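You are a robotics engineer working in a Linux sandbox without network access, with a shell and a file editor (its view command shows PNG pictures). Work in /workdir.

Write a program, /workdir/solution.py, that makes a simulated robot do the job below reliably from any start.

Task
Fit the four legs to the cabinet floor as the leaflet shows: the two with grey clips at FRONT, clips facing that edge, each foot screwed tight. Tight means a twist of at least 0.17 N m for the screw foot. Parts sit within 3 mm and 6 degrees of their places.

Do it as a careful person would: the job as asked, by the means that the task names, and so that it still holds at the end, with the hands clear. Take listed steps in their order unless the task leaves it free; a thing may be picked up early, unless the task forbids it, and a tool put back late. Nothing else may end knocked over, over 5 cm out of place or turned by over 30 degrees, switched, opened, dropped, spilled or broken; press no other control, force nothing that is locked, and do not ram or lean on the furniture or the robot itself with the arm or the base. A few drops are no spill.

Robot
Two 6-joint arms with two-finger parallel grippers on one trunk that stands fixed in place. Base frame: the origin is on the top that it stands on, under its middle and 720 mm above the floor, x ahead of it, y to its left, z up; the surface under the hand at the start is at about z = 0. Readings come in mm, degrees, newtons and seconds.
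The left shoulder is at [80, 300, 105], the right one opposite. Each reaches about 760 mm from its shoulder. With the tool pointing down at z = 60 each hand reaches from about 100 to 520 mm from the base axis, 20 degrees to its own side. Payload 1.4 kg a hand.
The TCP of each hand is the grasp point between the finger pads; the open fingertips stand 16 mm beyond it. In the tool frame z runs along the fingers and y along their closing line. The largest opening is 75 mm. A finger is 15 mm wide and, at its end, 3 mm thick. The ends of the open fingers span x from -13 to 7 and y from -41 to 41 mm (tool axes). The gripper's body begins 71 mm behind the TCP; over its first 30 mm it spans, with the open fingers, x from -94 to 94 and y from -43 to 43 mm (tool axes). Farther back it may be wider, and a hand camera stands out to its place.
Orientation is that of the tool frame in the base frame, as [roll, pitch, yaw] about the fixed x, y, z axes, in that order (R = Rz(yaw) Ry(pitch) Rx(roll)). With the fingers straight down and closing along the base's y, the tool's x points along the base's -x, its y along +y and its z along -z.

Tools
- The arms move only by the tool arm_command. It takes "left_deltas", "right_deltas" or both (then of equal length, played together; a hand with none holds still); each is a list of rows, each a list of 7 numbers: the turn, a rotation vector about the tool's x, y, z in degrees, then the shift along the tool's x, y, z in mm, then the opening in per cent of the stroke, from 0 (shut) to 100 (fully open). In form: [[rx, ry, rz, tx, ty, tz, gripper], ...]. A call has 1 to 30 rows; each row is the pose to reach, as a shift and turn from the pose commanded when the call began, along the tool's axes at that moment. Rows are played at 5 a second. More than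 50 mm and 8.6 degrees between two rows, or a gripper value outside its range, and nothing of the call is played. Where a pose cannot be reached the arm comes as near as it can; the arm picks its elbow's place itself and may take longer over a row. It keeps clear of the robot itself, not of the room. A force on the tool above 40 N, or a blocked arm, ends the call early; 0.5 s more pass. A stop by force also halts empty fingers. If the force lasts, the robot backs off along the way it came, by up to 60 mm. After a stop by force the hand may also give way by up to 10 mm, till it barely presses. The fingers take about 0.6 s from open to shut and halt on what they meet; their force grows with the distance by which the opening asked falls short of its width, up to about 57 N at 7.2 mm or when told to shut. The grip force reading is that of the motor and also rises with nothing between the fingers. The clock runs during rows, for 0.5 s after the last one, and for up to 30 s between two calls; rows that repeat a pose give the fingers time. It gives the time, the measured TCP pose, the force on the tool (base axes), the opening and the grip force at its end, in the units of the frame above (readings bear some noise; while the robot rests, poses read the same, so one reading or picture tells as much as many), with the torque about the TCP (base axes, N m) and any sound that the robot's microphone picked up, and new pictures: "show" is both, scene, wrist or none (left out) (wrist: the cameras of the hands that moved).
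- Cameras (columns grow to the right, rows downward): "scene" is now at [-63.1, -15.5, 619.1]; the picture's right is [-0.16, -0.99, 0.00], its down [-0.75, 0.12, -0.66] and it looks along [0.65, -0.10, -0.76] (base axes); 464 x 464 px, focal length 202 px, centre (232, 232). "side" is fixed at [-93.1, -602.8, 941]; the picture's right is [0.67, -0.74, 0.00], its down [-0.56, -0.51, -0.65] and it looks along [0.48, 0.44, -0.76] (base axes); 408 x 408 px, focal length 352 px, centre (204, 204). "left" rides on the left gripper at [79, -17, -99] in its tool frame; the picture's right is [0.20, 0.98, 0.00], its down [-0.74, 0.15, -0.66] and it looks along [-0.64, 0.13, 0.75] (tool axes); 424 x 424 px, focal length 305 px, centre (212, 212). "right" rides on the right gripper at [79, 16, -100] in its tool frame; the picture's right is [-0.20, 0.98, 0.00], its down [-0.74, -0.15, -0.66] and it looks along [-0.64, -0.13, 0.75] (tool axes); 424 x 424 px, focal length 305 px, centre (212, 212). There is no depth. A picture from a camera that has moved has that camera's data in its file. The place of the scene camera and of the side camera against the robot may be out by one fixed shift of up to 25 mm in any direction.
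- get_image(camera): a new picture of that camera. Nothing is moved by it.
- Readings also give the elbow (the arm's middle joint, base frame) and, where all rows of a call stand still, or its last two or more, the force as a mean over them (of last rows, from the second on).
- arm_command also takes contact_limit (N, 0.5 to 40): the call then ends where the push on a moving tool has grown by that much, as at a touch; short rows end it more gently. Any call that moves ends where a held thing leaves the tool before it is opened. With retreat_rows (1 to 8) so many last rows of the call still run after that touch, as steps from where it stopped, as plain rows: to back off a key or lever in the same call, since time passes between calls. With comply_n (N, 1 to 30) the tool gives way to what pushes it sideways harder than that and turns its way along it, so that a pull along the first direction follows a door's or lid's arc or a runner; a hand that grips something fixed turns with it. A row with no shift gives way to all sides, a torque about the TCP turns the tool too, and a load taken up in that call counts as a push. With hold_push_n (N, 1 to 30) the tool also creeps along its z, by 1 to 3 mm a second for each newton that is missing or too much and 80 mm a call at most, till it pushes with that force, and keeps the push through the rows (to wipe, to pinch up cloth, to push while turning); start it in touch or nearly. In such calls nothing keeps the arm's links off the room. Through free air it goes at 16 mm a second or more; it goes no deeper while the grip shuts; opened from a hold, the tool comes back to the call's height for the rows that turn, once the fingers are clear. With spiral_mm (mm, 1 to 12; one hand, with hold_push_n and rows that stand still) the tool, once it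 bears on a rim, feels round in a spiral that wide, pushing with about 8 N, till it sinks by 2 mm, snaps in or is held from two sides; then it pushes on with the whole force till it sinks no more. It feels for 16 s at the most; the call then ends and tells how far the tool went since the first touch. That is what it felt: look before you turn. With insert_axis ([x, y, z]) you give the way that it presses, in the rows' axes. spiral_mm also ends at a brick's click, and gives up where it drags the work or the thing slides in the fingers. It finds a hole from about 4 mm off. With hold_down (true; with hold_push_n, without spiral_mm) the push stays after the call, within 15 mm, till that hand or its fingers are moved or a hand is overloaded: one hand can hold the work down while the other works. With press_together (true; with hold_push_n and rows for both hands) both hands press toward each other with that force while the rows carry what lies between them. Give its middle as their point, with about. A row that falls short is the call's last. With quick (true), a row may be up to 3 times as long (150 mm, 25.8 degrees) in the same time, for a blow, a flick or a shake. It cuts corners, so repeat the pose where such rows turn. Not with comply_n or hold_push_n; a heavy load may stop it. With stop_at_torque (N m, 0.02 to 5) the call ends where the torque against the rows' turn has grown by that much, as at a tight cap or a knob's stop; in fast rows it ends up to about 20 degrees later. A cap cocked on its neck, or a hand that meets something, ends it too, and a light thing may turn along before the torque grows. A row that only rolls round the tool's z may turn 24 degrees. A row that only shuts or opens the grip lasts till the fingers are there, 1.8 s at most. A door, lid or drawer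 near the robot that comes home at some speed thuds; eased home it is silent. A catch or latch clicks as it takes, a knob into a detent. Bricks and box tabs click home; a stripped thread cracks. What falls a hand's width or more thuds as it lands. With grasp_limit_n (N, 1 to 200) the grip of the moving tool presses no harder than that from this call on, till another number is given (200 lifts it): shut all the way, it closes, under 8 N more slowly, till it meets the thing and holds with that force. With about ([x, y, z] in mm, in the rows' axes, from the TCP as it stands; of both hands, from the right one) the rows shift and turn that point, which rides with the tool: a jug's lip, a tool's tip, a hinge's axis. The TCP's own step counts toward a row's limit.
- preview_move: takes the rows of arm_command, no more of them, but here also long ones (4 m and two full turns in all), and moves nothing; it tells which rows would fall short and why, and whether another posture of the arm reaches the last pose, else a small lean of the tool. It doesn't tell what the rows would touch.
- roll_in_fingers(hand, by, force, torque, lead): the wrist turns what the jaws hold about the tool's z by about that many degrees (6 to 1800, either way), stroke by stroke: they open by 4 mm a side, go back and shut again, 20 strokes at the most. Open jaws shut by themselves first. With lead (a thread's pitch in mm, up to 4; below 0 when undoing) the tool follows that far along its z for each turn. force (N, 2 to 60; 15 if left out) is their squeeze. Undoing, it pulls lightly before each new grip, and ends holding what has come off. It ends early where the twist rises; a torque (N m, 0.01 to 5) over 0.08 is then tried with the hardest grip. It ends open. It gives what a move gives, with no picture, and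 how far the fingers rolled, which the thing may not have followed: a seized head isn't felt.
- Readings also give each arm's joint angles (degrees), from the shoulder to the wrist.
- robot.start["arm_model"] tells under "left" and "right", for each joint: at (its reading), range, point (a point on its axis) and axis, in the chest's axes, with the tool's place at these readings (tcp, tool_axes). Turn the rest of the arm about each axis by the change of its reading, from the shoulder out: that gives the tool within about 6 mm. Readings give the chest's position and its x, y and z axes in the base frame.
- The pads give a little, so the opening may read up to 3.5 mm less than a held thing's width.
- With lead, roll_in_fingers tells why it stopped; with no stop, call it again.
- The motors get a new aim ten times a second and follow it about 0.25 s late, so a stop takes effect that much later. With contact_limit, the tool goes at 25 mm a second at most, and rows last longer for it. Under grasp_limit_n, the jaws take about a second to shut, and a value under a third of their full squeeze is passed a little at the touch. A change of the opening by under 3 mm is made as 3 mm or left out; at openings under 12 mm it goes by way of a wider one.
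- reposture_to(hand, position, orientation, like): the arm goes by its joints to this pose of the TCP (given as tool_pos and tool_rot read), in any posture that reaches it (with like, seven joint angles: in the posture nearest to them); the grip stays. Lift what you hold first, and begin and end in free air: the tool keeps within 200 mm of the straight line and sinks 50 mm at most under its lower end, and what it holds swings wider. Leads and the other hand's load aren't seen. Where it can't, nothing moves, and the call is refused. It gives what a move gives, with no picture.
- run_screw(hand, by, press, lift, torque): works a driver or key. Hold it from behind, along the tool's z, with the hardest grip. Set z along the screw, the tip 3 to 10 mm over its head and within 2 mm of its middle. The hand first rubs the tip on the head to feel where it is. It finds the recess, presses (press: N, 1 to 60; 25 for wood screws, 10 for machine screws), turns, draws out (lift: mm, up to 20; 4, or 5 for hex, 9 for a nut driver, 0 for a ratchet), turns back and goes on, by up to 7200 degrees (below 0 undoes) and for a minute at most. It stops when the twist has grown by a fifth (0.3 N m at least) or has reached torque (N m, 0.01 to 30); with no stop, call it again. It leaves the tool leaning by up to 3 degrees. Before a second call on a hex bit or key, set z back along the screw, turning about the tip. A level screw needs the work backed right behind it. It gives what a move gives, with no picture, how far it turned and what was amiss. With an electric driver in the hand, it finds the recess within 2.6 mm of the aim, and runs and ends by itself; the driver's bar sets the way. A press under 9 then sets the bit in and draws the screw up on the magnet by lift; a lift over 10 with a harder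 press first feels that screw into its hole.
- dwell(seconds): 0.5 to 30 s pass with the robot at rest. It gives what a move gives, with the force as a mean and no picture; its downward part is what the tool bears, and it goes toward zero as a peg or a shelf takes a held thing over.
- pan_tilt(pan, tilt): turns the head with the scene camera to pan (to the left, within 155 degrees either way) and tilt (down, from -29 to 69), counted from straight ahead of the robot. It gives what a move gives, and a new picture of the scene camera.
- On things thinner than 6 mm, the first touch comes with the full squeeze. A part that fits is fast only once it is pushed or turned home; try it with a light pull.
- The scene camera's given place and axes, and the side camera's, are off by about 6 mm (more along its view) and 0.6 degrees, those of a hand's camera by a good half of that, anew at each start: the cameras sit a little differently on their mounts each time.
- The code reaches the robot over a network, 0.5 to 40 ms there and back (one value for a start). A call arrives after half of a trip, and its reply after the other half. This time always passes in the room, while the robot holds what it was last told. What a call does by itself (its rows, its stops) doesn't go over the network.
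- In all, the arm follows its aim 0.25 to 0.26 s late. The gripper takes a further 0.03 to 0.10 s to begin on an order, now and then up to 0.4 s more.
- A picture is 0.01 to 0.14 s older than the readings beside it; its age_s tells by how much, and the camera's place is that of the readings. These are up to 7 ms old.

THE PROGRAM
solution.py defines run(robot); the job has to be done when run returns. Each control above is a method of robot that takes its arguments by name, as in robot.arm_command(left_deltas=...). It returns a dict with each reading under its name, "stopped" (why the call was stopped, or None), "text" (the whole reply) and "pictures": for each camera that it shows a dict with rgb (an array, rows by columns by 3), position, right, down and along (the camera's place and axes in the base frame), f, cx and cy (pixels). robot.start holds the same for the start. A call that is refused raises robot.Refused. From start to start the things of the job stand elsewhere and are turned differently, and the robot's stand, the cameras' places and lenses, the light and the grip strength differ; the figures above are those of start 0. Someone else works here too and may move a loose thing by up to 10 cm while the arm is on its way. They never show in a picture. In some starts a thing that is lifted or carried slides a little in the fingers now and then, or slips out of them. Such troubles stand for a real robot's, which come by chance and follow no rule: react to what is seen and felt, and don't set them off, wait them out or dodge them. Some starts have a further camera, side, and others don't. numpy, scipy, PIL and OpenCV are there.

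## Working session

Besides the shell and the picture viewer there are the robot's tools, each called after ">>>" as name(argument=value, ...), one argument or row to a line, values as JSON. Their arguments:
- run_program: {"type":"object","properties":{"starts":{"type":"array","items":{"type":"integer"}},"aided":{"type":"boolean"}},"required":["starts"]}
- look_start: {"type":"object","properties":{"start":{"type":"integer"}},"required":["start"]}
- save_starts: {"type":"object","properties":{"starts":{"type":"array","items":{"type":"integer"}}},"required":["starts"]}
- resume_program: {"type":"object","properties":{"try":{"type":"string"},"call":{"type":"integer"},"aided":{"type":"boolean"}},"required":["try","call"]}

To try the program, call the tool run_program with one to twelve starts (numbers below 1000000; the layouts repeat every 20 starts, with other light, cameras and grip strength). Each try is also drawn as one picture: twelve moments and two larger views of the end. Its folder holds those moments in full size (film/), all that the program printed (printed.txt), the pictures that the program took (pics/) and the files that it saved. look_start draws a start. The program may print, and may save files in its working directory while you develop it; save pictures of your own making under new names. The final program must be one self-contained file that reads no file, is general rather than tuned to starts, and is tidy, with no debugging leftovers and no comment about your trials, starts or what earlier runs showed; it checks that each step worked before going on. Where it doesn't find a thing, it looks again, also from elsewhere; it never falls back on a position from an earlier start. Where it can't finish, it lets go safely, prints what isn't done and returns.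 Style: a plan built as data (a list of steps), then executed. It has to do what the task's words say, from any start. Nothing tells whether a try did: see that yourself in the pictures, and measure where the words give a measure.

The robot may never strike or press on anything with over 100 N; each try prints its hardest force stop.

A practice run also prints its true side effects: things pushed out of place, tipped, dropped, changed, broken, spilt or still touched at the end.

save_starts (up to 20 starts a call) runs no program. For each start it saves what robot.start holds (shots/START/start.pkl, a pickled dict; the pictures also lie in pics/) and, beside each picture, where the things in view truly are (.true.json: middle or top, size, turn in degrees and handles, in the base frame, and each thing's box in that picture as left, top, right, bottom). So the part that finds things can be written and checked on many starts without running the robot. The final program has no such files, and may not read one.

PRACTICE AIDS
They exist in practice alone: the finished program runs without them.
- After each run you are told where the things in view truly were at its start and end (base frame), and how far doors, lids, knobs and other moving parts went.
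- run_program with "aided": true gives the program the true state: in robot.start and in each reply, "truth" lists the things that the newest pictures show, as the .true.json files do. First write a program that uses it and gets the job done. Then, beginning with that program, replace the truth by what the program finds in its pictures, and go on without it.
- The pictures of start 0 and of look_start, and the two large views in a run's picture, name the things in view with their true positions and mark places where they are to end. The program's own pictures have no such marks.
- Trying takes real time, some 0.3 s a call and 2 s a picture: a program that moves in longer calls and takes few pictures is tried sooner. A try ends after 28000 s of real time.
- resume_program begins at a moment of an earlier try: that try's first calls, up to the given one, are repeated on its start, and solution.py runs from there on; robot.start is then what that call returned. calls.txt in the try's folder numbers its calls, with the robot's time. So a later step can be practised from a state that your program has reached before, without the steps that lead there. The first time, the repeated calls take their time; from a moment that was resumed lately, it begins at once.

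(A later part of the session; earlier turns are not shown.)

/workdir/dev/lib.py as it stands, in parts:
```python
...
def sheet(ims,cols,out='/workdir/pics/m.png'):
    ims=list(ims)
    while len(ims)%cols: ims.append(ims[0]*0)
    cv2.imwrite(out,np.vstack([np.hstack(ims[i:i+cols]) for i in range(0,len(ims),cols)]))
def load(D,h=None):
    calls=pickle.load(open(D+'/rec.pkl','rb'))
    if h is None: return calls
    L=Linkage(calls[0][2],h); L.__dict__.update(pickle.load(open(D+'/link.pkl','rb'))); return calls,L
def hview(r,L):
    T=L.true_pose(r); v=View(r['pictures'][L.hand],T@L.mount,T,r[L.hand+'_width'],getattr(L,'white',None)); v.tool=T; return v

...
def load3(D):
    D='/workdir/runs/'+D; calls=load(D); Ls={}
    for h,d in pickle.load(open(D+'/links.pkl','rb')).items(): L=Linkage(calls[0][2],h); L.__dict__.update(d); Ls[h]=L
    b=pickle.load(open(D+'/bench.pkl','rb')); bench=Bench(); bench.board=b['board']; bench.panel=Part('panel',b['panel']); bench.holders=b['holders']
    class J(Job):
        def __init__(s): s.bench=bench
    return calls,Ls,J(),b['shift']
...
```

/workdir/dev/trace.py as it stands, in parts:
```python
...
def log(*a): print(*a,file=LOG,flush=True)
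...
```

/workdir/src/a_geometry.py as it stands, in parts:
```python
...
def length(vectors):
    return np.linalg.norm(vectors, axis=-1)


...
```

>>> run_program(
  starts=[2,3,7,13,17,18],
  aided=true,
)

```text
start 2: the program ran to its end; ended at 1716 s after 616 calls; force stops 1, the hardest at 69 N; side effects: none; picture: runs/018_start2/film.png
truly, at the start (base frame, mm): plinth clip leg middle [345.0, 108.0, 57.0], turned -90.0 degrees; plinth clip leg middle [265.0, -257.0, 57.0], turned -90.0 degrees; plain leg middle [425.0, 108.0, 57.0], turned -90.0 degrees; plain leg middle [385.0, -257.0, 57.0], turned -90.0 degrees; screw foot middle [420.0, 186.0, 33.0], turned -90.0 degrees; screw foot middle [400.0, -330.0, 33.0], turned -90.0 degrees; screw foot middle [389.0, 255.0, 33.0], turned -90.0 degrees; screw foot middle [260.0, -330.0, 33.0], turned -90.0 degrees; leg leaflet middle [586.0, -453.0, 133.0], turned -89.0 degrees; cabinet floor panel middle [325.0, -75.0, 32.0], turned -90.0 degrees; leg kit board middle [325.0, -40.0, 13.0], turned -90.0 degrees; vice jaw middle [414.0, 640.0, 93.0], slid to -2.0 (shut -2.0, open 55.0); worktop end piece middle [720.0, 450.0, 194.0], turned 0.0 degrees; vice handle middle [293.0, 640.0, 57.0], turned to 0.0 degrees (shut 0.0, open 4900.0); orange t-shirt middle [77.0, -597.0, 44.0], its own corners (two of the hem, then the upper outer ends) [[-17.0, -605.0, 3.0], [87.0, -579.0, 2.0], [-4.0, -726.0, 12.0], [8.0, -538.0, 1.0]], the middle of its top edge [187.0, -629.0, 5.0], 12% lying open
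truly, at the end (base frame, mm): plinth clip leg middle [245.0, 15.0, 78.0], turned -90.0 degrees; plinth clip leg middle [146.0, -33.0, 45.0], turned -180.0 degrees; plain leg middle [400.0, 15.0, 78.0], turned 180.0 degrees; plain leg middle [399.0, -165.0, 78.0], turned -90.0 degrees; screw foot middle [400.0, 15.0, 136.0], turned -10.0 degrees; screw foot middle [399.0, -165.0, 136.0], turned -109.0 degrees; screw foot middle [249.0, 15.0, 136.0], turned 177.0 degrees; screw foot middle [264.0, -326.0, 35.0], turned -97.0 degrees; cabinet floor panel middle [324.0, -75.0, 32.0], turned -90.0 degrees; leg kit board middle [325.0, -40.0, 13.0], turned -90.0 degrees; vice handle middle [293.0, 640.0, 57.0], turned to 0.0 degrees (shut 0.0, open 4900.0); leg leaflet middle [586.0, -453.0, 133.0], turned -89.0 degrees; vice jaw middle [414.0, 640.0, 93.0], slid to -2.0 (shut -2.0, open 55.0); orange t-shirt middle [77.0, -597.0, 43.0], its own corners (two of the hem, then the upper outer ends) [[-17.0, -605.0, 3.0], [87.0, -579.0, 2.0], [-4.0, -726.0, 12.0], [8.0, -538.0, 1.0]], the middle of its top edge [187.0, -629.0, 5.0], 12% lying open
truly, parts that move: vice jaw slides from -2 (shut) to 55 (open) mm: -2 at the start, -2 to -2 on the way, -2 at the end; vice handle turns from 0 (shut) to 4900 (open) degrees: 0 at the start, 0 to 0 on the way, 0 at the end
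fit the clip leg at the front left: the clip leg slipped out of the left hand
fit the clip leg at the front right: the clip leg slipped out of the right hand
fit the clip leg at the front right: the fingers missed the clip leg
fit the clip leg at the front right: the clip leg is not in its place yet
fit the clip leg at the front right: the clip leg is not in its place yet
fit the clip leg at the front right: the clip leg is not in its place yet
fit the plain leg at the rear right: the plain leg slipped out of the right hand
fit the plain leg at the rear left: the plain leg slipped out of the left hand
fit the plain leg at the rear left: the plain leg slipped out of the left hand
fit the plain leg at the rear left: the plain leg slipped out of the left hand
set the foot on the rear left leg: the foot is not where it was
set the foot on the rear left leg: the foot slipped out of the left hand
set the foot on the rear left leg: the left arm stopped short: stopped in row 12 (left hand): the force on the tool passed its limit at 69 N (the readings are from after the stop); the commanded pose is now the measured one
set the foot on the front left leg: the foot slipped out of the left hand
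set the foot on the rear right leg: the foot slipped out of the right hand
All four legs are fitted and their feet are tight.

start 3: the program ran to its end; ended at 1316 s after 462 calls; force stops 0; side effects: none; picture: runs/018_start3/film.png
truly, at the start (base frame, mm): plinth clip leg middle [345.0, 108.0, 57.0], turned -90.0 degrees; plinth clip leg middle [265.0, -257.0, 57.0], turned -90.0 degrees; plain leg middle [425.0, 108.0, 57.0], turned -90.0 degrees; plain leg middle [385.0, -257.0, 57.0], turned -90.0 degrees; screw foot middle [420.0, 186.0, 33.0], turned -90.0 degrees; screw foot middle [400.0, -330.0, 33.0], turned -90.0 degrees; screw foot middle [389.0, 255.0, 33.0], turned -90.0 degrees; screw foot middle [260.0, -330.0, 33.0], turned -90.0 degrees; leg leaflet middle [599.0, -436.0, 133.0], turned -93.0 degrees; cabinet floor panel middle [325.0, -75.0, 32.0], turned -90.0 degrees; leg kit board middle [325.0, -40.0, 13.0], turned -90.0 degrees; vice jaw middle [414.0, 640.0, 93.0], slid to -2.0 (shut -2.0, open 55.0); worktop end piece middle [720.0, 450.0, 194.0], turned 0.0 degrees; orange t-shirt middle [77.0, -597.0, 44.0], its own corners (two of the hem, then the upper outer ends) [[-17.0, -605.0, 3.0], [87.0, -579.0, 2.0], [-4.0, -726.0, 12.0], [8.0, -538.0, 1.0]], the middle of its top edge [187.0, -629.0, 5.0], 12% lying open
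truly, at the end (base frame, mm): plinth clip leg middle [206.0, 70.0, 78.0], turned -96.0 degrees; plinth clip leg middle [187.0, -110.0, 78.0], turned -96.0 degrees; plain leg middle [360.0, 53.0, 78.0], turned -96.0 degrees; plain leg middle [341.0, -125.0, 78.0], turned -96.0 degrees; screw foot middle [360.0, 53.0, 136.0], turned -71.0 degrees; screw foot middle [341.0, -125.0, 136.0], turned -44.0 degrees; screw foot middle [211.0, 69.0, 136.0], turned -144.0 degrees; screw foot middle [190.0, -168.0, 44.0], turned -55.0 degrees; cabinet floor panel middle [276.0, -28.0, 32.0], turned -96.0 degrees; vice handle middle [293.0, 640.0, 57.0], turned to 0.0 degrees (shut 0.0, open 4900.0); leg leaflet middle [599.0, -436.0, 133.0], turned -93.0 degrees; vice jaw middle [414.0, 640.0, 93.0], slid to -2.0 (shut -2.0, open 55.0); orange t-shirt middle [76.0, -598.0, 43.0], its own corners (two of the hem, then the upper outer ends) [[-17.0, -605.0, 3.0], [87.0, -579.0, 2.0], [-3.0, -727.0, 12.0], [8.0, -538.0, 1.0]], the middle of its top edge [187.0, -629.0, 4.0], 12% lying open; leg kit board middle [280.0, 6.0, 13.0], turned -96.0 degrees
truly, parts that move: vice jaw slides from -2 (shut) to 55 (open) mm: -2 at the start, -2 to -2 on the way, -2 at the end; vice handle turns from 0 (shut) to 4900 (open) degrees: 0 at the start, 0 to 0 on the way, 0 at the end
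fit the clip leg at the front left: the clip leg slipped out of the left hand
fit the clip leg at the front left: the clip leg slipped out of the left hand
fit the clip leg at the front left: the clip leg slipped out of the right hand
fit the clip leg at the front right: the clip leg slipped out of the right hand
fit the plain leg at the rear right: the plain leg slipped out of the right hand
fit the plain leg at the rear left: the plain leg slipped out of the left hand
set the foot on the rear left leg: the foot slipped out of the left hand
set the foot on the front left leg: the foot slipped out of the left hand
set the foot on the rear right leg: the foot slipped out of the right hand
set the foot on the front right leg: the foot slipped out of the right hand
set the foot on the front right leg: the foot is not where it was
set the foot on the front right leg: the foot lies where no hand can take it
set the foot on the front right leg: the foot lies where no hand can take it
set the foot on the front right leg: the foot lies where no hand can take it
All four legs are fitted and their feet are tight.

start 7: the program ran to its end; ended at 2417 s after 848 calls; force stops 0; side effects: legs leg3 on the floor; picture: runs/018_start7/film.png
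truly, at the start (base frame, mm): plinth clip leg middle [345.0, 108.0, 57.0], turned -90.0 degrees; plinth clip leg middle [265.0, -257.0, 57.0], turned -90.0 degrees; plain leg middle [425.0, 108.0, 57.0], turned -90.0 degrees; plain leg middle [385.0, -257.0, 57.0], turned -90.0 degrees; screw foot middle [420.0, 186.0, 33.0], turned -90.0 degrees; screw foot middle [400.0, -330.0, 33.0], turned -90.0 degrees; screw foot middle [389.0, 255.0, 33.0], turned -90.0 degrees; screw foot middle [260.0, -330.0, 33.0], turned -90.0 degrees; leg leaflet middle [596.0, -444.0, 133.0], turned -90.0 degrees; cabinet floor panel middle [325.0, -75.0, 32.0], turned -90.0 degrees; leg kit board middle [325.0, -40.0, 13.0], turned -90.0 degrees; vice jaw middle [414.0, 640.0, 93.0], slid to -2.0 (shut -2.0, open 55.0); worktop end piece middle [720.0, 450.0, 194.0], turned 0.0 degrees; vice handle middle [293.0, 640.0, 57.0], turned to 0.0 degrees (shut 0.0, open 4900.0); orange t-shirt middle [77.0, -597.0, 44.0], its own corners (two of the hem, then the upper outer ends) [[-17.0, -605.0, 3.0], [87.0, -579.0, 2.0], [-4.0, -726.0, 12.0], [8.0, -538.0, 1.0]], the middle of its top edge [187.0, -629.0, 5.0], 12% lying open
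truly, at the end (base frame, mm): plinth clip leg middle [245.0, 15.0, 78.0], turned -90.0 degrees; plinth clip leg middle [245.0, -166.0, 78.0], turned -90.0 degrees; plain leg middle [1686.0, -26.0, -702.0], turned 65.0 degrees; plain leg middle [400.0, -166.0, 78.0], turned -90.0 degrees; screw foot middle [250.0, 15.0, 136.0], turned -114.0 degrees; screw foot middle [400.0, -166.0, 136.0], turned -23.0 degrees; screw foot middle [389.0, 255.0, 33.0], turned -90.0 degrees; screw foot middle [250.0, -166.0, 136.0], turned 165.0 degrees; cabinet floor panel middle [325.0, -75.0, 32.0], turned -90.0 degrees; leg kit board middle [325.0, -40.0, 13.0], turned -90.0 degrees; vice handle middle [293.0, 640.0, 57.0], turned to 0.0 degrees (shut 0.0, open 4900.0); leg leaflet middle [596.0, -444.0, 133.0], turned -91.0 degrees; vice jaw middle [414.0, 640.0, 93.0], slid to -2.0 (shut -2.0, open 55.0); orange t-shirt middle [77.0, -597.0, 44.0], its own corners (two of the hem, then the upper outer ends) [[-17.0, -605.0, 3.0], [87.0, -579.0, 2.0], [-4.0, -726.0, 12.0], [8.0, -538.0, 1.0]], the middle of its top edge [187.0, -629.0, 5.0], 12% lying open
truly, parts that move: vice jaw slides from -2 (shut) to 55 (open) mm: -2 at the start, -2 to -2 on the way, -2 at the end; vice handle turns from 0 (shut) to 4900 (open) degrees: 0 at the start, 0 to 0 on the way, 0 at the end
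fit the clip leg at the front left: the clip leg slipped out of the left hand
fit the clip leg at the front left: the clip leg is not in its place yet
fit the clip leg at the front left: the clip leg is not in its place yet
fit the clip leg at the front right: the clip leg slipped out of the right hand
fit the plain leg at the rear right: the plain leg slipped out of the right hand
fit the plain leg at the rear left: the plain leg slipped out of the left hand
fit the plain leg at the rear left: the plain leg is nowhere to be seen
fit the plain leg at the rear left: the plain leg is nowhere to be seen
fit the plain leg at the rear left: the plain leg is nowhere to be seen
fit the plain leg at the rear left: the plain leg is not where it was
set the foot on the front left leg: the foot slipped out of the left hand
set the foot on the rear right leg: the foot slipped out of the right hand
set the foot on the front right leg: the foot slipped out of the right hand
All four legs are fitted and their feet are tight.

start 13: the program ran to its end; ended at 2544 s after 869 calls; force stops 0; side effects: legs foot2 on the floor; picture: runs/018_start13/film.png
truly, at the start (base frame, mm): plinth clip leg middle [345.0, 108.0, 57.0], turned -90.0 degrees; plinth clip leg middle [265.0, -257.0, 57.0], turned -90.0 degrees; plain leg middle [425.0, 108.0, 57.0], turned -90.0 degrees; plain leg middle [385.0, -257.0, 57.0], turned -90.0 degrees; screw foot middle [420.0, 186.0, 33.0], turned -90.0 degrees; screw foot middle [400.0, -330.0, 33.0], turned -90.0 degrees; screw foot middle [389.0, 255.0, 33.0], turned -90.0 degrees; screw foot middle [260.0, -330.0, 33.0], turned -90.0 degrees; leg leaflet middle [612.0, -439.0, 133.0], turned -90.0 degrees; cabinet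 floor panel middle [325.0, -75.0, 32.0], turned -90.0 degrees; leg kit board middle [325.0, -40.0, 13.0], turned -90.0 degrees; vice jaw middle [414.0, 640.0, 93.0], slid to -2.0 (shut -2.0, open 55.0); worktop end piece middle [720.0, 450.0, 194.0], turned 0.0 degrees; vice handle middle [293.0, 640.0, 57.0], turned to 0.0 degrees (shut 0.0, open 4900.0); orange t-shirt middle [77.0, -597.0, 44.0], its own corners (two of the hem, then the upper outer ends) [[-17.0, -605.0, 3.0], [87.0, -579.0, 2.0], [-4.0, -726.0, 12.0], [8.0, -538.0, 1.0]], the middle of its top edge [187.0, -629.0, 5.0], 12% lying open
truly, at the end (base frame, mm): plinth clip leg middle [245.0, 14.0, 78.0], turned -90.0 degrees; plinth clip leg middle [291.0, -290.0, 35.0], turned 154.0 degrees; plain leg middle [400.0, 14.0, 78.0], turned -90.0 degrees; plain leg middle [400.0, -166.0, 78.0], turned -90.0 degrees; screw foot middle [400.0, 14.0, 136.0], turned -97.0 degrees; screw foot middle [1646.0, -290.0, -701.0], turned -49.0 degrees; screw foot middle [249.0, 14.0, 136.0], turned -136.0 degrees; screw foot middle [260.0, -331.0, 33.0], turned -92.0 degrees; cabinet floor panel middle [325.0, -76.0, 32.0], turned -90.0 degrees; leg kit board middle [325.0, -40.0, 13.0], turned -90.0 degrees; vice handle middle [293.0, 640.0, 57.0], turned to 0.0 degrees (shut 0.0, open 4900.0); orange t-shirt middle [77.0, -597.0, 44.0], its own corners (two of the hem, then the upper outer ends) [[-17.0, -605.0, 3.0], [87.0, -579.0, 2.0], [-4.0, -726.0, 12.0], [8.0, -538.0, 1.0]], the middle of its top edge [187.0, -629.0, 5.0], 12% lying open; vice jaw middle [414.0, 640.0, 93.0], slid to -2.0 (shut -2.0, open 55.0); leg leaflet middle [612.0, -439.0, 133.0], turned -90.0 degrees
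truly, parts that move: vice jaw slides from -2 (shut) to 55 (open) mm: -2 at the start, -2 to -2 on the way, -2 at the end; vice handle turns from 0 (shut) to 4900 (open) degrees: 0 at the start, 0 to 0 on the way, 0 at the end
fit the clip leg at the front left: the clip leg slipped out of the left hand
fit the clip leg at the front right: the clip leg slipped out of the right hand
fit the clip leg at the front right: the clip leg lies where no hand can take it
fit the clip leg at the front right: the clip leg lies where no hand can take it
fit the clip leg at the front right: the clip leg lies where no hand can take it
fit the clip leg at the front right: the clip leg lies where no hand can take it
fit the plain leg at the rear right: the plain leg slipped out of the right hand
fit the plain leg at the rear left: the plain leg slipped out of the left hand
set the foot on the rear left leg: the foot slipped out of the left hand
set the foot on the rear left leg: the foot is not where it was
set the foot on the rear left leg: the foot is not where it was
set the foot on the rear left leg: the foot is not where it was
set the foot on the rear left leg: the foot is not where it was
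set the foot on the front left leg: the foot slipped out of the left hand
set the foot on the front left leg: the foot is not where it was
set the foot on the rear right leg: the foot slipped out of the right hand
set the foot on the rear right leg: the foot is nowhere to be seen
set the foot on the rear right leg: the foot is not where it was
set the foot on the rear right leg: the left arm stopped short: None
set the foot on the rear right leg: the foot is nowhere to be seen
All four legs are fitted and their feet are tight.

start 17: the program ran to its end; ended at 3307 s after 1129 calls; force stops 2, the hardest at 46 N; side effects: legs foot1 on the floor; legs leg3 on the floor; picture: runs/018_start17/film.png
truly, at the start (base frame, mm): plinth clip leg middle [345.0, 108.0, 57.0], turned -90.0 degrees; plinth clip leg middle [265.0, -257.0, 57.0], turned -90.0 degrees; plain leg middle [425.0, 108.0, 57.0], turned -90.0 degrees; plain leg middle [385.0, -257.0, 57.0], turned -90.0 degrees; screw foot middle [420.0, 186.0, 33.0], turned -90.0 degrees; screw foot middle [400.0, -330.0, 33.0], turned -90.0 degrees; screw foot middle [389.0, 255.0, 33.0], turned -90.0 degrees; screw foot middle [260.0, -330.0, 33.0], turned -90.0 degrees; leg leaflet middle [604.0, -438.0, 133.0], turned -94.0 degrees; cabinet floor panel middle [325.0, -75.0, 32.0], turned -90.0 degrees; leg kit board middle [325.0, -40.0, 13.0], turned -90.0 degrees; vice jaw middle [414.0, 640.0, 93.0], slid to -2.0 (shut -2.0, open 55.0); worktop end piece middle [720.0, 450.0, 194.0], turned 0.0 degrees; vice handle middle [293.0, 640.0, 57.0], turned to 0.0 degrees (shut 0.0, open 4900.0); orange t-shirt middle [77.0, -597.0, 44.0], its own corners (two of the hem, then the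 upper outer ends) [[-17.0, -605.0, 3.0], [87.0, -579.0, 2.0], [-4.0, -726.0, 12.0], [8.0, -538.0, 1.0]], the middle of its top edge [187.0, -629.0, 5.0], 12% lying open
truly, at the end (base frame, mm): plinth clip leg middle [196.0, 39.0, 78.0], turned -97.0 degrees; plinth clip leg middle [173.0, -139.0, 78.0], turned -98.0 degrees; plain leg middle [915.0, 93.0, -702.0], turned 51.0 degrees; plain leg middle [326.0, -159.0, 78.0], turned -97.0 degrees; screw foot middle [-201.0, 474.0, -701.0], turned -103.0 degrees; screw foot middle [326.0, -159.0, 136.0], turned 125.0 degrees; screw foot middle [369.0, 259.0, 33.0], turned -97.0 degrees; screw foot middle [178.0, -140.0, 136.0], turned -86.0 degrees; cabinet floor panel middle [263.0, -60.0, 32.0], turned -97.0 degrees; leg kit board middle [268.0, -26.0, 13.0], turned -97.0 degrees; vice handle middle [293.0, 640.0, 57.0], turned to 0.0 degrees (shut 0.0, open 4900.0); leg leaflet middle [604.0, -438.0, 133.0], turned -94.0 degrees; vice jaw middle [414.0, 640.0, 93.0], slid to -2.0 (shut -2.0, open 55.0); orange t-shirt middle [76.0, -597.0, 42.0], its own corners (two of the hem, then the upper outer ends) [[-17.0, -605.0, 2.0], [87.0, -579.0, 2.0], [-2.0, -728.0, 12.0], [8.0, -538.0, 1.0]], the middle of its top edge [187.0, -629.0, 4.0], 12% lying open
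truly, parts that move: vice jaw slides from -2 (shut) to 55 (open) mm: -2 at the start, -2 to -2 on the way, -2 at the end; vice handle turns from 0 (shut) to 4900 (open) degrees: 0 at the start, 0 to 0 on the way, 0 at the end
fit the clip leg at the front left: the clip leg slipped out of the left hand
fit the clip leg at the front right: the clip leg slipped out of the right hand
fit the plain leg at the rear right: the plain leg slipped out of the right hand
fit the plain leg at the rear left: the plain leg slipped out of the left hand
fit the plain leg at the rear left: the plain leg is nowhere to be seen
fit the plain leg at the rear left: the plain leg is nowhere to be seen
fit the plain leg at the rear left: the plain leg is nowhere to be seen
fit the plain leg at the rear left: the plain leg is nowhere to be seen
set the foot on the front left leg: the foot slipped out of the left hand
set the foot on the front left leg: the foot is nowhere to be seen
set the foot on the front left leg: the foot is nowhere to be seen
set the foot on the front left leg: the foot is not where it was
set the foot on the front left leg: the foot is nowhere to be seen
set the foot on the rear right leg: the foot slipped out of the right hand
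set the foot on the front right leg: the foot slipped out of the right hand
set the foot on the front right leg: the foot lies where no hand can take it
set the foot on the front right leg: the right arm stopped short: stopped in row 7 (right hand): the force on the tool passed its limit at 46 N (the readings are from after the stop); the commanded pose is now the measured one
set the foot on the front right leg: the foot lies where no hand can take it
set the foot on the front right leg: the right arm stopped short: stopped in row 10 (right hand): the force on the tool passed its limit at 46 N (the readings are from after the stop); the commanded pose is now the measured one
check all parts: the clip leg at the front left is not seen in its place
check all parts: the clip leg at the front left is not seen in its place
Not done: check all parts

start 18: the program ran to its end; ended at 1229 s after 424 calls; force stops 2, the hardest at 58 N; side effects: none; picture: runs/018_start18/film.png
truly, at the start (base frame, mm): plinth clip leg middle [345.0, 108.0, 57.0], turned -90.0 degrees; plinth clip leg middle [265.0, -257.0, 57.0], turned -90.0 degrees; plain leg middle [425.0, 108.0, 57.0], turned -90.0 degrees; plain leg middle [385.0, -257.0, 57.0], turned -90.0 degrees; screw foot middle [420.0, 186.0, 33.0], turned -90.0 degrees; screw foot middle [400.0, -330.0, 33.0], turned -90.0 degrees; screw foot middle [389.0, 255.0, 33.0], turned -90.0 degrees; screw foot middle [260.0, -330.0, 33.0], turned -90.0 degrees; leg leaflet middle [593.0, -435.0, 133.0], turned -95.0 degrees; cabinet floor panel middle [325.0, -75.0, 32.0], turned -90.0 degrees; leg kit board middle [325.0, -40.0, 13.0], turned -90.0 degrees; vice jaw middle [414.0, 640.0, 93.0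], slid to -2.0 (shut -2.0, open 55.0); worktop end piece middle [720.0, 450.0, 194.0], turned 0.0 degrees; vice handle middle [293.0, 640.0, 57.0], turned to 0.0 degrees (shut 0.0, open 4900.0); orange t-shirt middle [77.0, -597.0, 44.0], its own corners (two of the hem, then the upper outer ends) [[-17.0, -605.0, 3.0], [87.0, -579.0, 2.0], [-4.0, -726.0, 12.0], [8.0, -538.0, 1.0]], the middle of its top edge [187.0, -629.0, 5.0], 12% lying open
truly, at the end (base frame, mm): plinth clip leg middle [246.0, 16.0, 78.0], turned -90.0 degrees; plinth clip leg middle [245.0, -164.0, 78.0], turned -90.0 degrees; plain leg middle [400.0, 15.0, 78.0], turned -90.0 degrees; plain leg middle [438.0, -297.0, 28.0], turned 82.0 degrees; screw foot middle [400.0, 15.0, 136.0], turned 149.0 degrees; screw foot middle [403.0, -334.0, 35.0], turned -68.0 degrees; screw foot middle [250.0, 16.0, 136.0], turned -73.0 degrees; screw foot middle [250.0, -164.0, 136.0], turned -48.0 degrees; cabinet floor panel middle [325.0, -75.0, 32.0], turned -90.0 degrees; vice handle middle [293.0, 640.0, 57.0], turned to 0.0 degrees (shut 0.0, open 4900.0); leg kit board middle [325.0, -40.0, 13.0], turned -90.0 degrees; leg leaflet middle [602.0, -446.0, 133.0], turned -95.0 degrees; vice jaw middle [414.0, 640.0, 93.0], slid to -2.0 (shut -2.0, open 55.0); orange t-shirt middle [63.0, -593.0, 37.0], its own corners (two of the hem, then the upper outer ends) [[-21.0, -608.0, 2.0], [81.0, -578.0, 2.0], [3.0, -732.0, 13.0], [-2.0, -538.0, 1.0]], the middle of its top edge [189.0, -629.0, 3.0], 13% lying open
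truly, parts that move: vice jaw slides from -2 (shut) to 55 (open) mm: -2 at the start, -2 to -2 on the way, -2 at the end; vice handle turns from 0 (shut) to 4900 (open) degrees: 0 at the start, 0 to 0 on the way, 0 at the end
fit the clip leg at the front left: the clip leg slipped out of the left hand
fit the clip leg at the front right: the clip leg slipped out of the right hand
fit the plain leg at the rear right: the plain leg slipped out of the right hand
fit the plain leg at the rear right: the plain leg slipped out of the right hand
fit the plain leg at the rear right: the plain leg lies where no hand can take it
fit the plain leg at the rear right: the plain leg lies where no hand can take it
fit the plain leg at the rear right: the plain leg lies where no hand can take it
fit the plain leg at the rear left: the plain leg slipped out of the left hand
set the foot on the rear left leg: the foot slipped out of the left hand
set the foot on the rear left leg: the left arm stopped short: stopped in row 15 (left hand): the force on the tool passed its limit at 58 N (the readings are from after the stop); the commanded pose is now the measured one
set the foot on the rear left leg: the left arm stopped short: None
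set the foot on the rear left leg: the left arm stopped short: stopped in row 4 (left hand): the force on the tool passed its limit at 41 N (the readings are from after the stop); the commanded pose is now the measured one
set the foot on the front left leg: the foot slipped out of the left hand
set the foot on the front right leg: the foot is not where it was
set the foot on the front right leg: the foot slipped out of the right hand
set the foot on the front right leg: the foot is not where it was
All four legs are fitted and their feet are tight.
```

```bash
cd /workdir && for d in runs/01[3-8]*; do python3 - $d <<'E'
import sys,re
L=open(sys.argv[1]+'/log.txt').read().split('\n')
for i,l in enumerate(L):
    if l.startswith('MISHAP') and 'slipped' in l and not l.startswith('MISHAP fit'):
        prev=L[max(0,i-5):i]
        if any(p.startswith('DROP') for p in prev): continue
        rows=[p for p in L[max(0,i-12):i] if re.match(r'  \d+ [lr] t',p)][-3:]
        f=[p for p in L[i:] if p.startswith('FOUND')]
        print(sys.argv[1][5:],l[7:]); 
        for r in rows: print('   ',re.sub(r'err.*Mz \S+ ','',r)[:200])
        print('     ->',f and re.sub(r'axis.*true tilt','true tilt',f[0])[:120])
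E
done
```

```text
014_start9 pick the foot slipped out of the left hand
      99 l t257 rows 2 at [383.7 266.1  46.6] hd -10 w 74.2 {'contact_limit': 10}  
      100 l t259 rows 1 at [384.  266.3  46.9] hd -10 w 50.0   
      101 l t260 rows 4 at [382.8 265.8  81.3] hd -10 w 4.6  stopped in row 4 (left hand): the held thing left the tool; the commanded pose is now the measured one 
     -> FOUND foot at [384.7 266.6  40.8] tilt 1 true tilt 0 yaw -86.0 true at [388.0, 255.0, 33.0]
016_start2 pick the clip leg slipped out of the left hand
      39 l t147 rows 2 at [329.9 111.9  43.1] hd 49 w 56.0 {'contact_limit': 10}  
      40 l t148 rows 1 at [329.9 112.   43.1] hd 49 w 30.4   
      41 l t149 rows 4 at [329.4 111.8  77.2] hd 49 w 0.0  stopped in row 4 (left hand): the held thing left the tool; the commanded pose is now the measured one 
     -> FOUND clip leg at [316.8  90.3  33.8] tilt 86 true tilt 87 yaw 175.0 true at [313.0, 110.0, 35.0]
017_start10 insert the clip leg slipped out of the right hand
      37 r t152 rows 1 at [ 287.5 -252.2   84.1] hd 20 w 30.7   
      38 r t153 rows 4 at [ 287.5 -251.5  118. ] hd 20 w 30.7   
      39 r t155 rows 6 at [ 279.2 -194.1  161.3] hd 20 w 0.0  stopped in row 4 (right hand): the held thing left the tool; the commanded pose is now the measured one 
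     -> FOUND clip leg at [ 289.2 -278.6   50.3] tilt 45 true tilt 46 yaw -91.0 true at [265.0, -283.0, 52.0]
017_start15 insert the foot slipped out of the left hand
      199 l t437 rows 1 at [389.  269.9  46.7] hd -11 w 50.0   
      200 l t439 rows 4 at [389.1 270.3  80.8] hd -10 w 50.0   
      201 l t440 rows 16 at [373.8 184.1 143.4] hd -26 w 0.0  stopped in row 6 (left hand): the held thing left the tool; the commanded pose is now the measured one 
     -> FOUND foot at [387.6 224.9  40.7] tilt 0 true tilt 0 yaw -97.0 true at [387.0, 209.0, 33.0]
017_start4 insert the clip leg slipped out of the right hand
      80 r t255 rows 1 at [ 283.3 -425.1   76.1] hd -52 w 30.8   
      81 r t256 rows 4 at [ 282.5 -425.1  109.9] hd -53 w 30.8   
      82 r t260 rows 15 at [ 261.9 -196.6  163.7] hd 7 w 0.0  stopped in row 12 (right hand): the held thing left the tool; the commanded pose is now the measured one 
     -> FOUND clip leg at [ 342.  -229.3   38.2] tilt 106 true tilt 77 yaw -45.0 true at [358.0, -234.0, 41.0]
018_start18 insert the plain leg slipped out of the right hand
      135 r t407 rows 1 at [ 389.9 -313.2   52.7] hd -82 w 31.9   
      136 r t409 rows 4 at [ 386.4 -311.8   78.1] hd -81 w 30.2   
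      137 r t410 rows 12 at [ 388.7 -294.5  112.7] hd -61 w 0.0  stopped in row 4 (right hand): the held thing left the tool; the commanded pose is now the measured one 
     -> FOUND plain leg at [ 438.  -314.9   29.6] tilt 91 true tilt 92 yaw 77.0 true at [436.0, -298.0, 30.0]
018_start2 insert the plain leg slipped out of the left hand
      440 l t1288 rows 1 at [146.2  40.4  69.5] hd -69 w 30.6   
      441 l t1290 rows 4 at [145.4  40.9 104.4] hd -69 w 30.6   
      442 l t1294 rows 19 at [400.1  -1.9 168.5] hd -50 w 0.0  stopped in row 19 (left hand): the held thing left the tool; the commanded pose is now the measured one 
     -> FOUND plain leg at [294.8 -41.4  45.6] tilt 92 true tilt 93 yaw 120.0 true at [293.0, -23.0, 47.0]
018_start2 put_down the plain leg slipped out of the left hand
      456 l t1332 rows 4 at [289.9 -41.1  90.3] hd 28 w 34.6   
      457 l t1337 rows 17 at [331.5   6.7 161. ] hd -28 w 34.6   
      458 l t1340 rows 16 at [291.  186.1  93.5] hd -100 w 0.0  stopped in row 15 (left hand): the held thing left the tool; the commanded pose is now the measured one 
     -> FOUND plain leg at [303.7 162.5  26.9] tilt 92 true tilt 93 yaw -4.0 true at [304.0, 179.0, 30.0]
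018_start3 insert the clip leg slipped out of the left hand
      39 l t156 rows 1 at [328.4  82.6  89.5] hd -19 w 30.8   
      40 l t157 rows 4 at [327.8  83.1 123.4] hd -19 w 30.8   
      41 l t159 rows 7 at [238.1   1.5 165.7] hd -20 w 22.7   
     -> FOUND clip leg at [105.5 -76.   18. ] tilt 92 true tilt 91 yaw -54.0 true at [120.0, -67.0, 19.0]
018_start3 put_down the clip leg slipped out of the right hand
      73 r t261 rows 4 at [ 249.  -473.7   66. ] hd -140 w 31.1   
      74 r t266 rows 15 at [ 322.1 -372.2  184.7] hd -87 w 30.8   
      75 r t269 rows 14 at [ 271.9 -165.2  171.1] hd -0 w 0.0  stopped in row 14 (right hand): the held thing left the tool; the commanded pose is now the measured one 
     -> FOUND clip leg at [ 327.1 -160.4   48. ] tilt 89 true tilt 89 yaw -86.0 true at [337.0, -150.0, 49.0]
```

```bash
cd /workdir && for s in 3 17; do echo start $s; grep -nE "=====|MISHAP (pick|insert|check|search|choose|put)|fit panel|CASE" runs/018_start$s/log.txt | awk '/fit panel/{ if ($0 ~ /support 0.[0-6]/ || 1) print; next} {print}' | cut -c1-150 | sed -n 17,60p; done; cd dev; python3 - <<'E'
from lib import *
for D in('018_start3','018_start17'):
    calls=load('/workdir/runs/'+D); last=None
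    for i,(n,kw,r) in enumerate(calls):
        for t in r.get('truth',[]):
            if t['name']=='cabinet floor panel':
                if last is None or length(np.subtract(t['centre'],last[1]))>3: print(D,i,r.get('clock'),t['centre'],'previous seen at call',last and last[0])
                last=(i,t['centre'])
    del calls
E
```

```text
start 3
292:===== find the FRONT edge
295:===== fit the clip leg at the front left
351:   fit panel 1  support 0.95 446 moved [-0.   0.  -0.1 -0.6 -0.3  0. ]
366:MISHAP insert the clip leg slipped out of the left hand
411:   fit panel 1  support 0.96 471 moved [-0.  -0.  -0.   1.4  0.  -0. ]
469:   fit panel 1  support 0.96 467 moved [-0.  -0.   0.   0.2 -0.2 -0. ]
487:MISHAP put_down the clip leg slipped out of the right hand
611:   fit panel 1  support 0.95 431 moved [-0.  -0.   0.1 -0.9  1.1 -0. ]
670:   fit panel 1  support 0.95 460 moved [ 0.   0.  -0.2  0.8 -0.8 -0. ]
730:   fit panel 1  support 0.97 468 moved [ 0.  -0.  -0.1  0.  -0.4  0. ]
769:CASE fit the clip leg at the front left OK calls 21 134
770:===== fit the clip leg at the front right
827:   fit panel 1  support 0.96 407 moved [-0.  -0.   0.2 -0.5  0.8 -0. ]
864:CASE fit the clip leg at the front right OK calls 134 162
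865:===== fit the plain leg at the rear right
903:   fit panel 1  support 0.97 293 moved [ 0.  -0.  -0.1  0.5 -0.6  0. ]
906:CASE fit the plain leg at the rear right OK calls 162 177
907:===== fit the plain leg at the rear left
945:   fit panel 1  support 0.96 337 moved [ 0.   0.  -0.1 -1.8 -0.1 -0. ]
985:CASE fit the plain leg at the rear left OK calls 177 205
986:===== set the foot on the rear left leg
1027:   fit panel 1  support 0.97 280 moved [ 0.   0.   0.  -0.1  0.3  0. ]
1065:   fit panel 1  support 0.98 274 moved [-0.  -0.  -0.1  0.4 -0.5 -0. ]
1101:CASE set the foot on the rear left leg OK calls 205 254
1102:===== set the foot on the front left leg
1139:   fit panel 1  support 0.97 279 moved [-0.   0.   0.1 -0.2  0.3 -0. ]
1177:   fit panel 1  support 0.96 277 moved [ 0.   0.  -0.  -0.6  0.2 -0.1]
1213:CASE set the foot on the front left leg OK calls 254 300
1214:===== set the foot on the rear right leg
1255:   fit panel 1  support 0.98 265 moved [-0.  -0.   0.1  2.   0.4 -0. ]
1294:   fit panel 1  support 0.97 270 moved [ 0.  -0.  -0.  -0.2 -0.2 -0. ]
1328:CASE set the foot on the rear right leg OK calls 300 348
1329:===== set the foot on the front right leg
1500:   fit panel 1  support 0.00 0 moved [0. 0. 0. 0. 0. 0.]
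1503:   fit panel 2  support 0.95 455 moved [ 0.  -0.  -0.3 -3.2  1.7  0. ]
1510:MISHAP pick the foot is not where it was
1611:   fit panel 1  support 0.97 212 moved [-0.  -0.   0.3 -1.1  0.3 -0.1]
1615:MISHAP choose_grasp the foot lies where no hand can take it
1654:   fit panel 1  support 0.96 205 moved [-0.  -0.  -0.   0.6 -0.3 -0. ]
1658:MISHAP choose_grasp the foot lies where no hand can take it
1677:   fit panel 1  support 0.98 210 moved [-0.  -0.  -0.  -0.4 -0.1 -0. ]
1681:MISHAP choose_grasp the foot lies where no hand can take it
1683:CASE set the foot on the front right leg FAILED calls 348 459
1684:===== check all parts
start 17
277:===== find the FRONT edge
280:===== fit the clip leg at the front left
337:   fit panel 1  support 0.92 448 moved [ 0.  -0.  -0.   0.1  0.2  0. ]
396:   fit panel 1  support 0.93 455 moved [-0.   0.  -0.2 -1.6 -1.3 -0. ]
456:   fit panel 1  support 0.92 463 moved [-0.   0.  -0.   0.3  0.4  0.1]
493:CASE fit the clip leg at the front left OK calls 21 84
494:===== fit the clip leg at the front right
552:   fit panel 1  support 0.95 410 moved [-0.   0.   0.   1.2  0.4 -0.1]
588:CASE fit the clip leg at the front right OK calls 84 112
589:===== fit the plain leg at the rear right
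627:   fit panel 1  support 0.94 331 moved [-0.  -0.  -0.   0.1 -0.5 -0.1]
667:   fit panel 1  support 0.94 331 moved [-0.   0.   0.1 -0.5  0.9 -0.1]
708:   fit panel 1  support 0.93 330 moved [ 0.  -0.  -0.2  0.9 -1.  -0.1]
748:CASE fit the plain leg at the rear right OK calls 112 175
749:===== fit the plain leg at the rear left
935:MISHAP search the plain leg is nowhere to be seen
1160:MISHAP search the plain leg is nowhere to be seen
1424:MISHAP search the plain leg is nowhere to be seen
1675:MISHAP search the plain leg is nowhere to be seen
1677:CASE fit the plain leg at the rear left FAILED calls 175 611
1678:===== set the foot on the front left leg
1924:MISHAP search the foot is nowhere to be seen
2143:MISHAP search the foot is nowhere to be seen
2334:   fit panel 1  support 0.88 308 moved [-0.  -0.   0.4  0.9  1.   0.1]
2343:MISHAP pick the foot is not where it was
2566:MISHAP search the foot is nowhere to be seen
2568:CASE set the foot on the front left leg FAILED calls 611 1012
2569:===== set the foot on the rear right leg
2612:   fit panel 1  support 0.98 287 moved [ 0.  -0.  -0.3 -1.5 -0.4 -0.1]
2652:   fit panel 1  support 0.97 275 moved [-0.  -0.   0.   0.4 -0.1 -0.1]
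2685:CASE set the foot on the rear right leg OK calls 1012 1062
2686:===== set the foot on the front right leg
2760:   fit panel 1  support 0.88 316 moved [-0.  -0.   0.3  0.7  0.7  0. ]
2764:MISHAP choose_grasp the foot lies where no hand can take it
2783:   fit panel 1  support 0.89 306 moved [ 0.  -0.  -0.1 -0.2 -0.1  0.1]
2791:MISHAP pick the right arm stopped short: stopped in row 7 (right hand): the force on the tool passed its limit at 46 N (the readings are from aft
2795:MISHAP choose_grasp the foot lies where no hand can take it
2816:   fit panel 1  support 0.89 308 moved [-0.  -0.   0.1  0.3  0.1  0.1]
2824:MISHAP pick the right arm stopped short: stopped in row 10 (right hand): the force on the tool passed its limit at 46 N (the readings are from af
2826:CASE set the foot on the front right leg FAILED calls 1062 1123
2827:===== check all parts
2850:===== take the hands clear
018_start3 0 0.0 [325.0, -75.0, 32.0] previous seen at call None
018_start3 415 1147.7 [277.0, -29.0, 32.0] previous seen at call 414
018_start17 0 0.0 [325.0, -75.0, 32.0] previous seen at call None
018_start17 1122 3283.4 [263.0, -60.0, 32.0] previous seen at call 1121
```

```bash
cd /workdir && show(){ grep -nE "^  ($2) [lr] t" runs/018_start$1/log.txt | cut -c1-330; echo; }; show 3 "41[1-6]"; show 17 "110[5-9]|111[0-1]|112[0-3]"; for s in 2 18 13; do grep -B4 -E "^MISHAP (pick|search|insert|check_panel|put_down).*stopped short" runs/018_start$s/log.txt | cut -c1-330; echo; done
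```

```text
1480:  411 l t1135 rows 14 at [251.4 305.8 238.9] hd 5 err 0.2 2.0 F [0.4, -0.7, 1.1] Mz 0.01 w 74.0   
1481:  412 r t1138 rows 11 at [ 298.8 -130.1  156.7] hd -32 err 0.4 2.6 F [-0.5, -1.5, -1.4] Mz 0.02 w 75.1   
1482:  413 r t1141 rows 12 at [ 290.6 -202.2  159.9] hd 22 err 0.7 0.4 F [-0.3, -0.1, 0.4] Mz -0.01 w 75.1   
1483:  414 r t1144 rows 12 at [ 338.  -259.3  155.4] hd 78 err 0.3 0.3 F [0.0, 0.3, 0.0] Mz 0.0 w 75.1   
1485:  415 r t1148 rows 11 at [ 198.  -164.4  171.8] hd 20 err 6.6 22.5 F [4.3, -8.2, 7.9] Mz -0.02 w 74.2   
1486:  416 r t1150 rows 6 at [ 204.4 -160.1  169.4] hd 44 err 0.6 4.7 F [4.9, -4.6, -3.2] Mz -0.05 w 74.2   

2759:  1105 l t3219 rows 16 at [246.8  -3.3 167.3] hd -39 err 0.8 1.5 F [0.7, 0.2, 0.3] Mz 0.0 w 74.7   
2763:  1106 l t3224 rows 17 at [264.2 336.  241.7] hd 6 err 1.2 1.9 F [-0.2, -0.5, -0.1] Mz 0.07 w 74.7   
2768:  1107 l t3229 rows 12 at [304.7 128.2 217.8] hd -65 err 0.7 3.6 F [-1.0, 0.5, -1.1] Mz 0.01 w 74.7   
2769:  1108 l t3232 rows 12 at [162.8 -75.9 160.3] hd -127 err 0.8 7.3 F [-0.1, -0.1, -0.3] Mz -0.02 w 74.7   
2770:  1109 l t3233 rows 2 at [159.2 -71.8 157.9] hd -122 err 0.5 1.7 F [-1.0, 1.0, -0.5] Mz 0.01 w 74.7   
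2782:  1110 l t3239 rows 16 at [248.   -1.5 168.7] hd -38 err 0.6 1.0 F [0.3, -0.3, 0.1] Mz -0.05 w 74.7   
2786:  1111 l t3244 rows 16 at [264.2 335.8 241.1] hd 6 err 0.6 1.4 F [-0.3, -0.8, 0.2] Mz -0.01 w 74.7   
2819:  1120 l t3277 rows 16 at [263.2 334.9 241.3] hd 6 err 0.7 2.0 F [0.4, -0.2, -0.4] Mz 0.01 w 74.7   stops so far: 1, the hardest at 46 N
2822:  1121 r t3281 rows 13 at [ 231.3 -162.   150. ] hd 55 err 1.3 4.3 F [0.2, -2.8, 0.0] Mz -0.07 w 74.7   stops so far: 1, the hardest at 46 N
2823:  1122 r t3283 rows 12 at [ 174.1 -157.2  118.2] hd 94 err 19.3 79.2 F [1.7, -0.7, 5.0] Mz -0.13 w 74.9  stopped in row 10 (right hand): the force on the tool passed its limit at 46 N (the readings are from after the stop); the commanded pose is now the measured one stops so far: 2, the hardest at 46 N
2829:  1123 r t3288 rows 20 at [274.3 -56.4 175.1] hd -0 err 3.6 7.6 F [0.5, 0.6, 0.7] Mz 0.02 w 74.5   stops so far: 2, the hardest at 46 N

< choose_grasp foot left worth -9.0 at [1.4 3.9 0.7] lean 145 fits False cpu 2.6
> pick foot
  514 l t1487 rows 14 at [395.7  39.3 146.2] hd 40 err 0.7 0.7 F [-0.6, 1.4, 0.6] Mz -0.01 w 44.5   
  515 l t1490 rows 13 at [495.3 151.6 153.4] hd 94 err 9.4 75.1 F [-0.9, 0.2, 0.1] Mz 0.0 w 44.5  stopped in row 12 (left hand): the force on the tool passed its limit at 69 N (the readings are from after the stop); the commanded pose is now the measured one stops so far: 1, the hardest at 69 N
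MISHAP pick the left arm stopped short: stopped in row 12 (left hand): the force on the tool passed its limit at 69 N (the readings are from after the stop); the commanded pose is now the measured one

< choose_grasp foot left worth -10.2 at [-1.9  5.3  1.5] lean 135 fits False cpu 3.5
> pick foot
  214 l t611 rows 15 at [382.4  24.1 155.9] hd 38 err 0.3 1.7 F [-1.5, 1.0, 0.0] Mz -0.01 w 44.4   
  215 l t614 rows 15 at [486.1 141.1 156.9] hd 95 err 11.9 81.5 F [-1.3, 0.4, -2.1] Mz -0.07 w 44.4  stopped in row 15 (left hand): the force on the tool passed its limit at 58 N (the readings are from after the stop); the commanded pose is now the measured one stops so far: 1, the hardest at 58 N
MISHAP pick the left arm stopped short: stopped in row 15 (left hand): the force on the tool passed its limit at 58 N (the readings are from after the stop); the commanded pose is now the measured one
--
> choose_grasp foot
< choose_grasp foot left worth -10.8 at [-1.4  3.9  0.7] lean 145 fits False cpu 3.5
> pick foot
  216 l t619 rows 5 at [486.9 141.3  95.9] hd 98 err 4.1 18.5 F [-1.4, -12.4, 7.3] Mz -0.06 w 44.4   stops so far: 1, the hardest at 58 N
MISHAP pick the left arm stopped short: None
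--
> choose_grasp foot
< choose_grasp foot left worth -11.9 at [-2.9  8.   4.3] lean 135 fits False cpu 3.6
> pick foot
  217 l t624 rows 17 at [480.9 138.8 102.4] hd 96 err 92.4 42.4 F [0.1, -1.0, -1.4] Mz -0.08 w 44.4  stopped in row 4 (left hand): the force on the tool passed its limit at 41 N (the readings are from after the stop); the commanded pose is now the measured one stops so far: 2, the hardest at 58 N
MISHAP pick the left arm stopped short: stopped in row 4 (left hand): the force on the tool passed its limit at 41 N (the readings are from after the stop); the commanded pose is now the measured one

  752 l t2192 rows 9 at [361.6   2.9 149.9] hd -42 err 2.5 9.5 F [2.2, 1.7, 2.5] Mz -0.01 w 74.3   
  753 l t2194 rows 4 at [360.4  -6.2 160.1] hd -33 err 5.2 19.5 F [4.5, 6.3, 5.3] Mz -0.07 w 74.8   
< find_spots 4 [[407.0, -128.0, 82.0], [561.0, -128.0, 10.0], [526.0, -44.0, 55.0], [603.0, -142.0, 10.0]] cpu 0.1
  754 l t2198 rows 17 at [230.  308.4 215. ] hd 5 err 7.8 30.7 F [0.8, 0.6, 0.1] Mz -0.01 w 74.1   
MISHAP search the left arm stopped short: None
```

```bash
cd /workdir/dev && export OMP_NUM_THREADS=1 OPENBLAS_NUM_THREADS=1 && cat > t27.py <<'E'
"""pictures at given calls: run:call ..."""
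from lib import *
ims=[]; cur=None
for a in sys.argv[1:]:
    D,c=a.split(':')
    if D!=cur: calls=None; calls=load('/workdir/runs/'+D); cur=D
    for c in map(int,c.split(',')):
        while not calls[c][2].get('pictures'): c-=1
        for k,p in list(calls[c][2]['pictures'].items())[:1]:
            im=cv2.resize((255*(p['rgb'][:,:,::-1]/255.)**.75).astype(np.uint8),(360,360),interpolation=cv2.INTER_AREA); cv2.putText(im,f'{D[4:]} {c} {k}',(5,15),0,.5,(0,0,255),1); ims.append(im)
sheet(ims,4)
E
python3 t27.py 018_start2:510,511,512,0 018_start18:209,210,215,216 018_start3:413,414,415,416; grep -n "FOUND" ../runs/018_start18/log.txt ../runs/018_start2/log.txt| cut -c1-200 | grep foot
```

```text
../runs/018_start18/log.txt:946:FOUND foot at [486.7 124.7  18.4] tilt 171 axis hd 179 yaw -150.5 est-true [-0.1 -1.3 -0. ] tilt 171.2 true tilt 167 yaw -156.0 true at [487.0, 143.0, 26.0]
../runs/018_start18/log.txt:1008:FOUND foot at [294.  185.2  35.7] tilt 90 axis hd -103 yaw -9.1 est-true [-0.2  0.7 -2.2] tilt 90.5 true tilt 90 yaw -13.0 true at [295.0, 209.0, 38.0]
../runs/018_start18/log.txt:1047:FOUND foot at [251.3 105.3  32.7] tilt 60 axis hd 45 yaw 70.1 est-true [ 0.6 -0.4 -2.2] tilt 59.6 true tilt 60 yaw -112.0 true at [245.0, 118.0, 31.0]
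../runs/018_start18/log.txt:1120:FOUND foot at [325.1  54.5  41.1] tilt 30 axis hd -118 yaw -140.5 est-true [ 0.9 -0.1 -1.6] tilt 29.7 true tilt 29 yaw -119.0 true at [325.0, 75.0, 36.0]
../runs/018_start18/log.txt:1159:FOUND foot at [290.2 185.5  32.8] tilt 58 axis hd 83 yaw 5.4 est-true [-0.6 -0.  -2.2] tilt 58.2 true tilt 60 yaw 59.0 true at [289.0, 196.0, 31.0]
../runs/018_start18/log.txt:1228:FOUND foot at [ 267.  -438.3   15.2] tilt 176 axis hd -11 yaw -85.8 est-true [-0.4  0.8  1.9] tilt 176.4 true tilt 180 yaw 125.0 true at [266.0, -422.0, 21.0]
../runs/018_start18/log.txt:1267:FOUND foot at [ 334.9 -427.2   22.5] tilt 58 axis hd -94 yaw -13.9 est-true [ 0.3  0.3 -0.6] tilt 58.3 true tilt 60 yaw 164.0 true at [334.0, -404.0, 19.0]
../runs/018_start18/log.txt:1416:FOUND foot at [ 527.7 -462.3   61. ] tilt 94 axis hd 95 yaw 6.7 est-true [ 124.4 -119.    26.6] tilt 94.1 true tilt 21 yaw -68.0 true at [403.0, -334.0, 35.0]
../runs/018_start18/log.txt:1527:FOUND foot at [ 140.5 -507.    23.5] tilt 57 axis hd -71 yaw -64.7 est-true [0.3 0.1 0.3] tilt 57.5 true tilt 60 yaw -158.0 true at [137.0, -484.0, 19.0]
../runs/018_start2/log.txt:1916:FOUND foot at [422.7 175.9  39.6] tilt 18 axis hd 84 yaw -171.0 est-true [-0.5  0.5 -2.7] tilt 18.3 true tilt 19 yaw -77.0 true at [422.0, 190.0, 35.0]
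../runs/018_start2/log.txt:1953:FOUND foot at [504.  134.7  15. ] tilt 176 axis hd -11 yaw 165.2 est-true [-1.6  0.8  1.7] tilt 175.9 true tilt 180 yaw -60.0 true at [504.0, 151.0, 21.0]
../runs/018_start2/log.txt:2000:FOUND foot at [303.  202.4  34.2] tilt 59 axis hd -52 yaw -4.9 est-true [-2.   0.6 -0.8] tilt 58.9 true tilt 60 yaw -8.0 true at [300.0, 224.0, 31.0]
../runs/018_start2/log.txt:2072:FOUND foot at [375.  153.4  38.2] tilt 1 axis hd -110 yaw 137.1 est-true [-0.9  0.5 -2.4] tilt 0.6 true tilt 0 yaw -105.0 true at [375.0, 170.0, 33.0]
../runs/018_start2/log.txt:2156:FOUND foot at [ 407.  -486.8   25.6] tilt 59 axis hd -113 yaw -52.3 est-true [-1.4  1.3  2.6] tilt 59.1 true tilt 60 yaw 138.0 true at [410.0, -465.0, 19.0]
```

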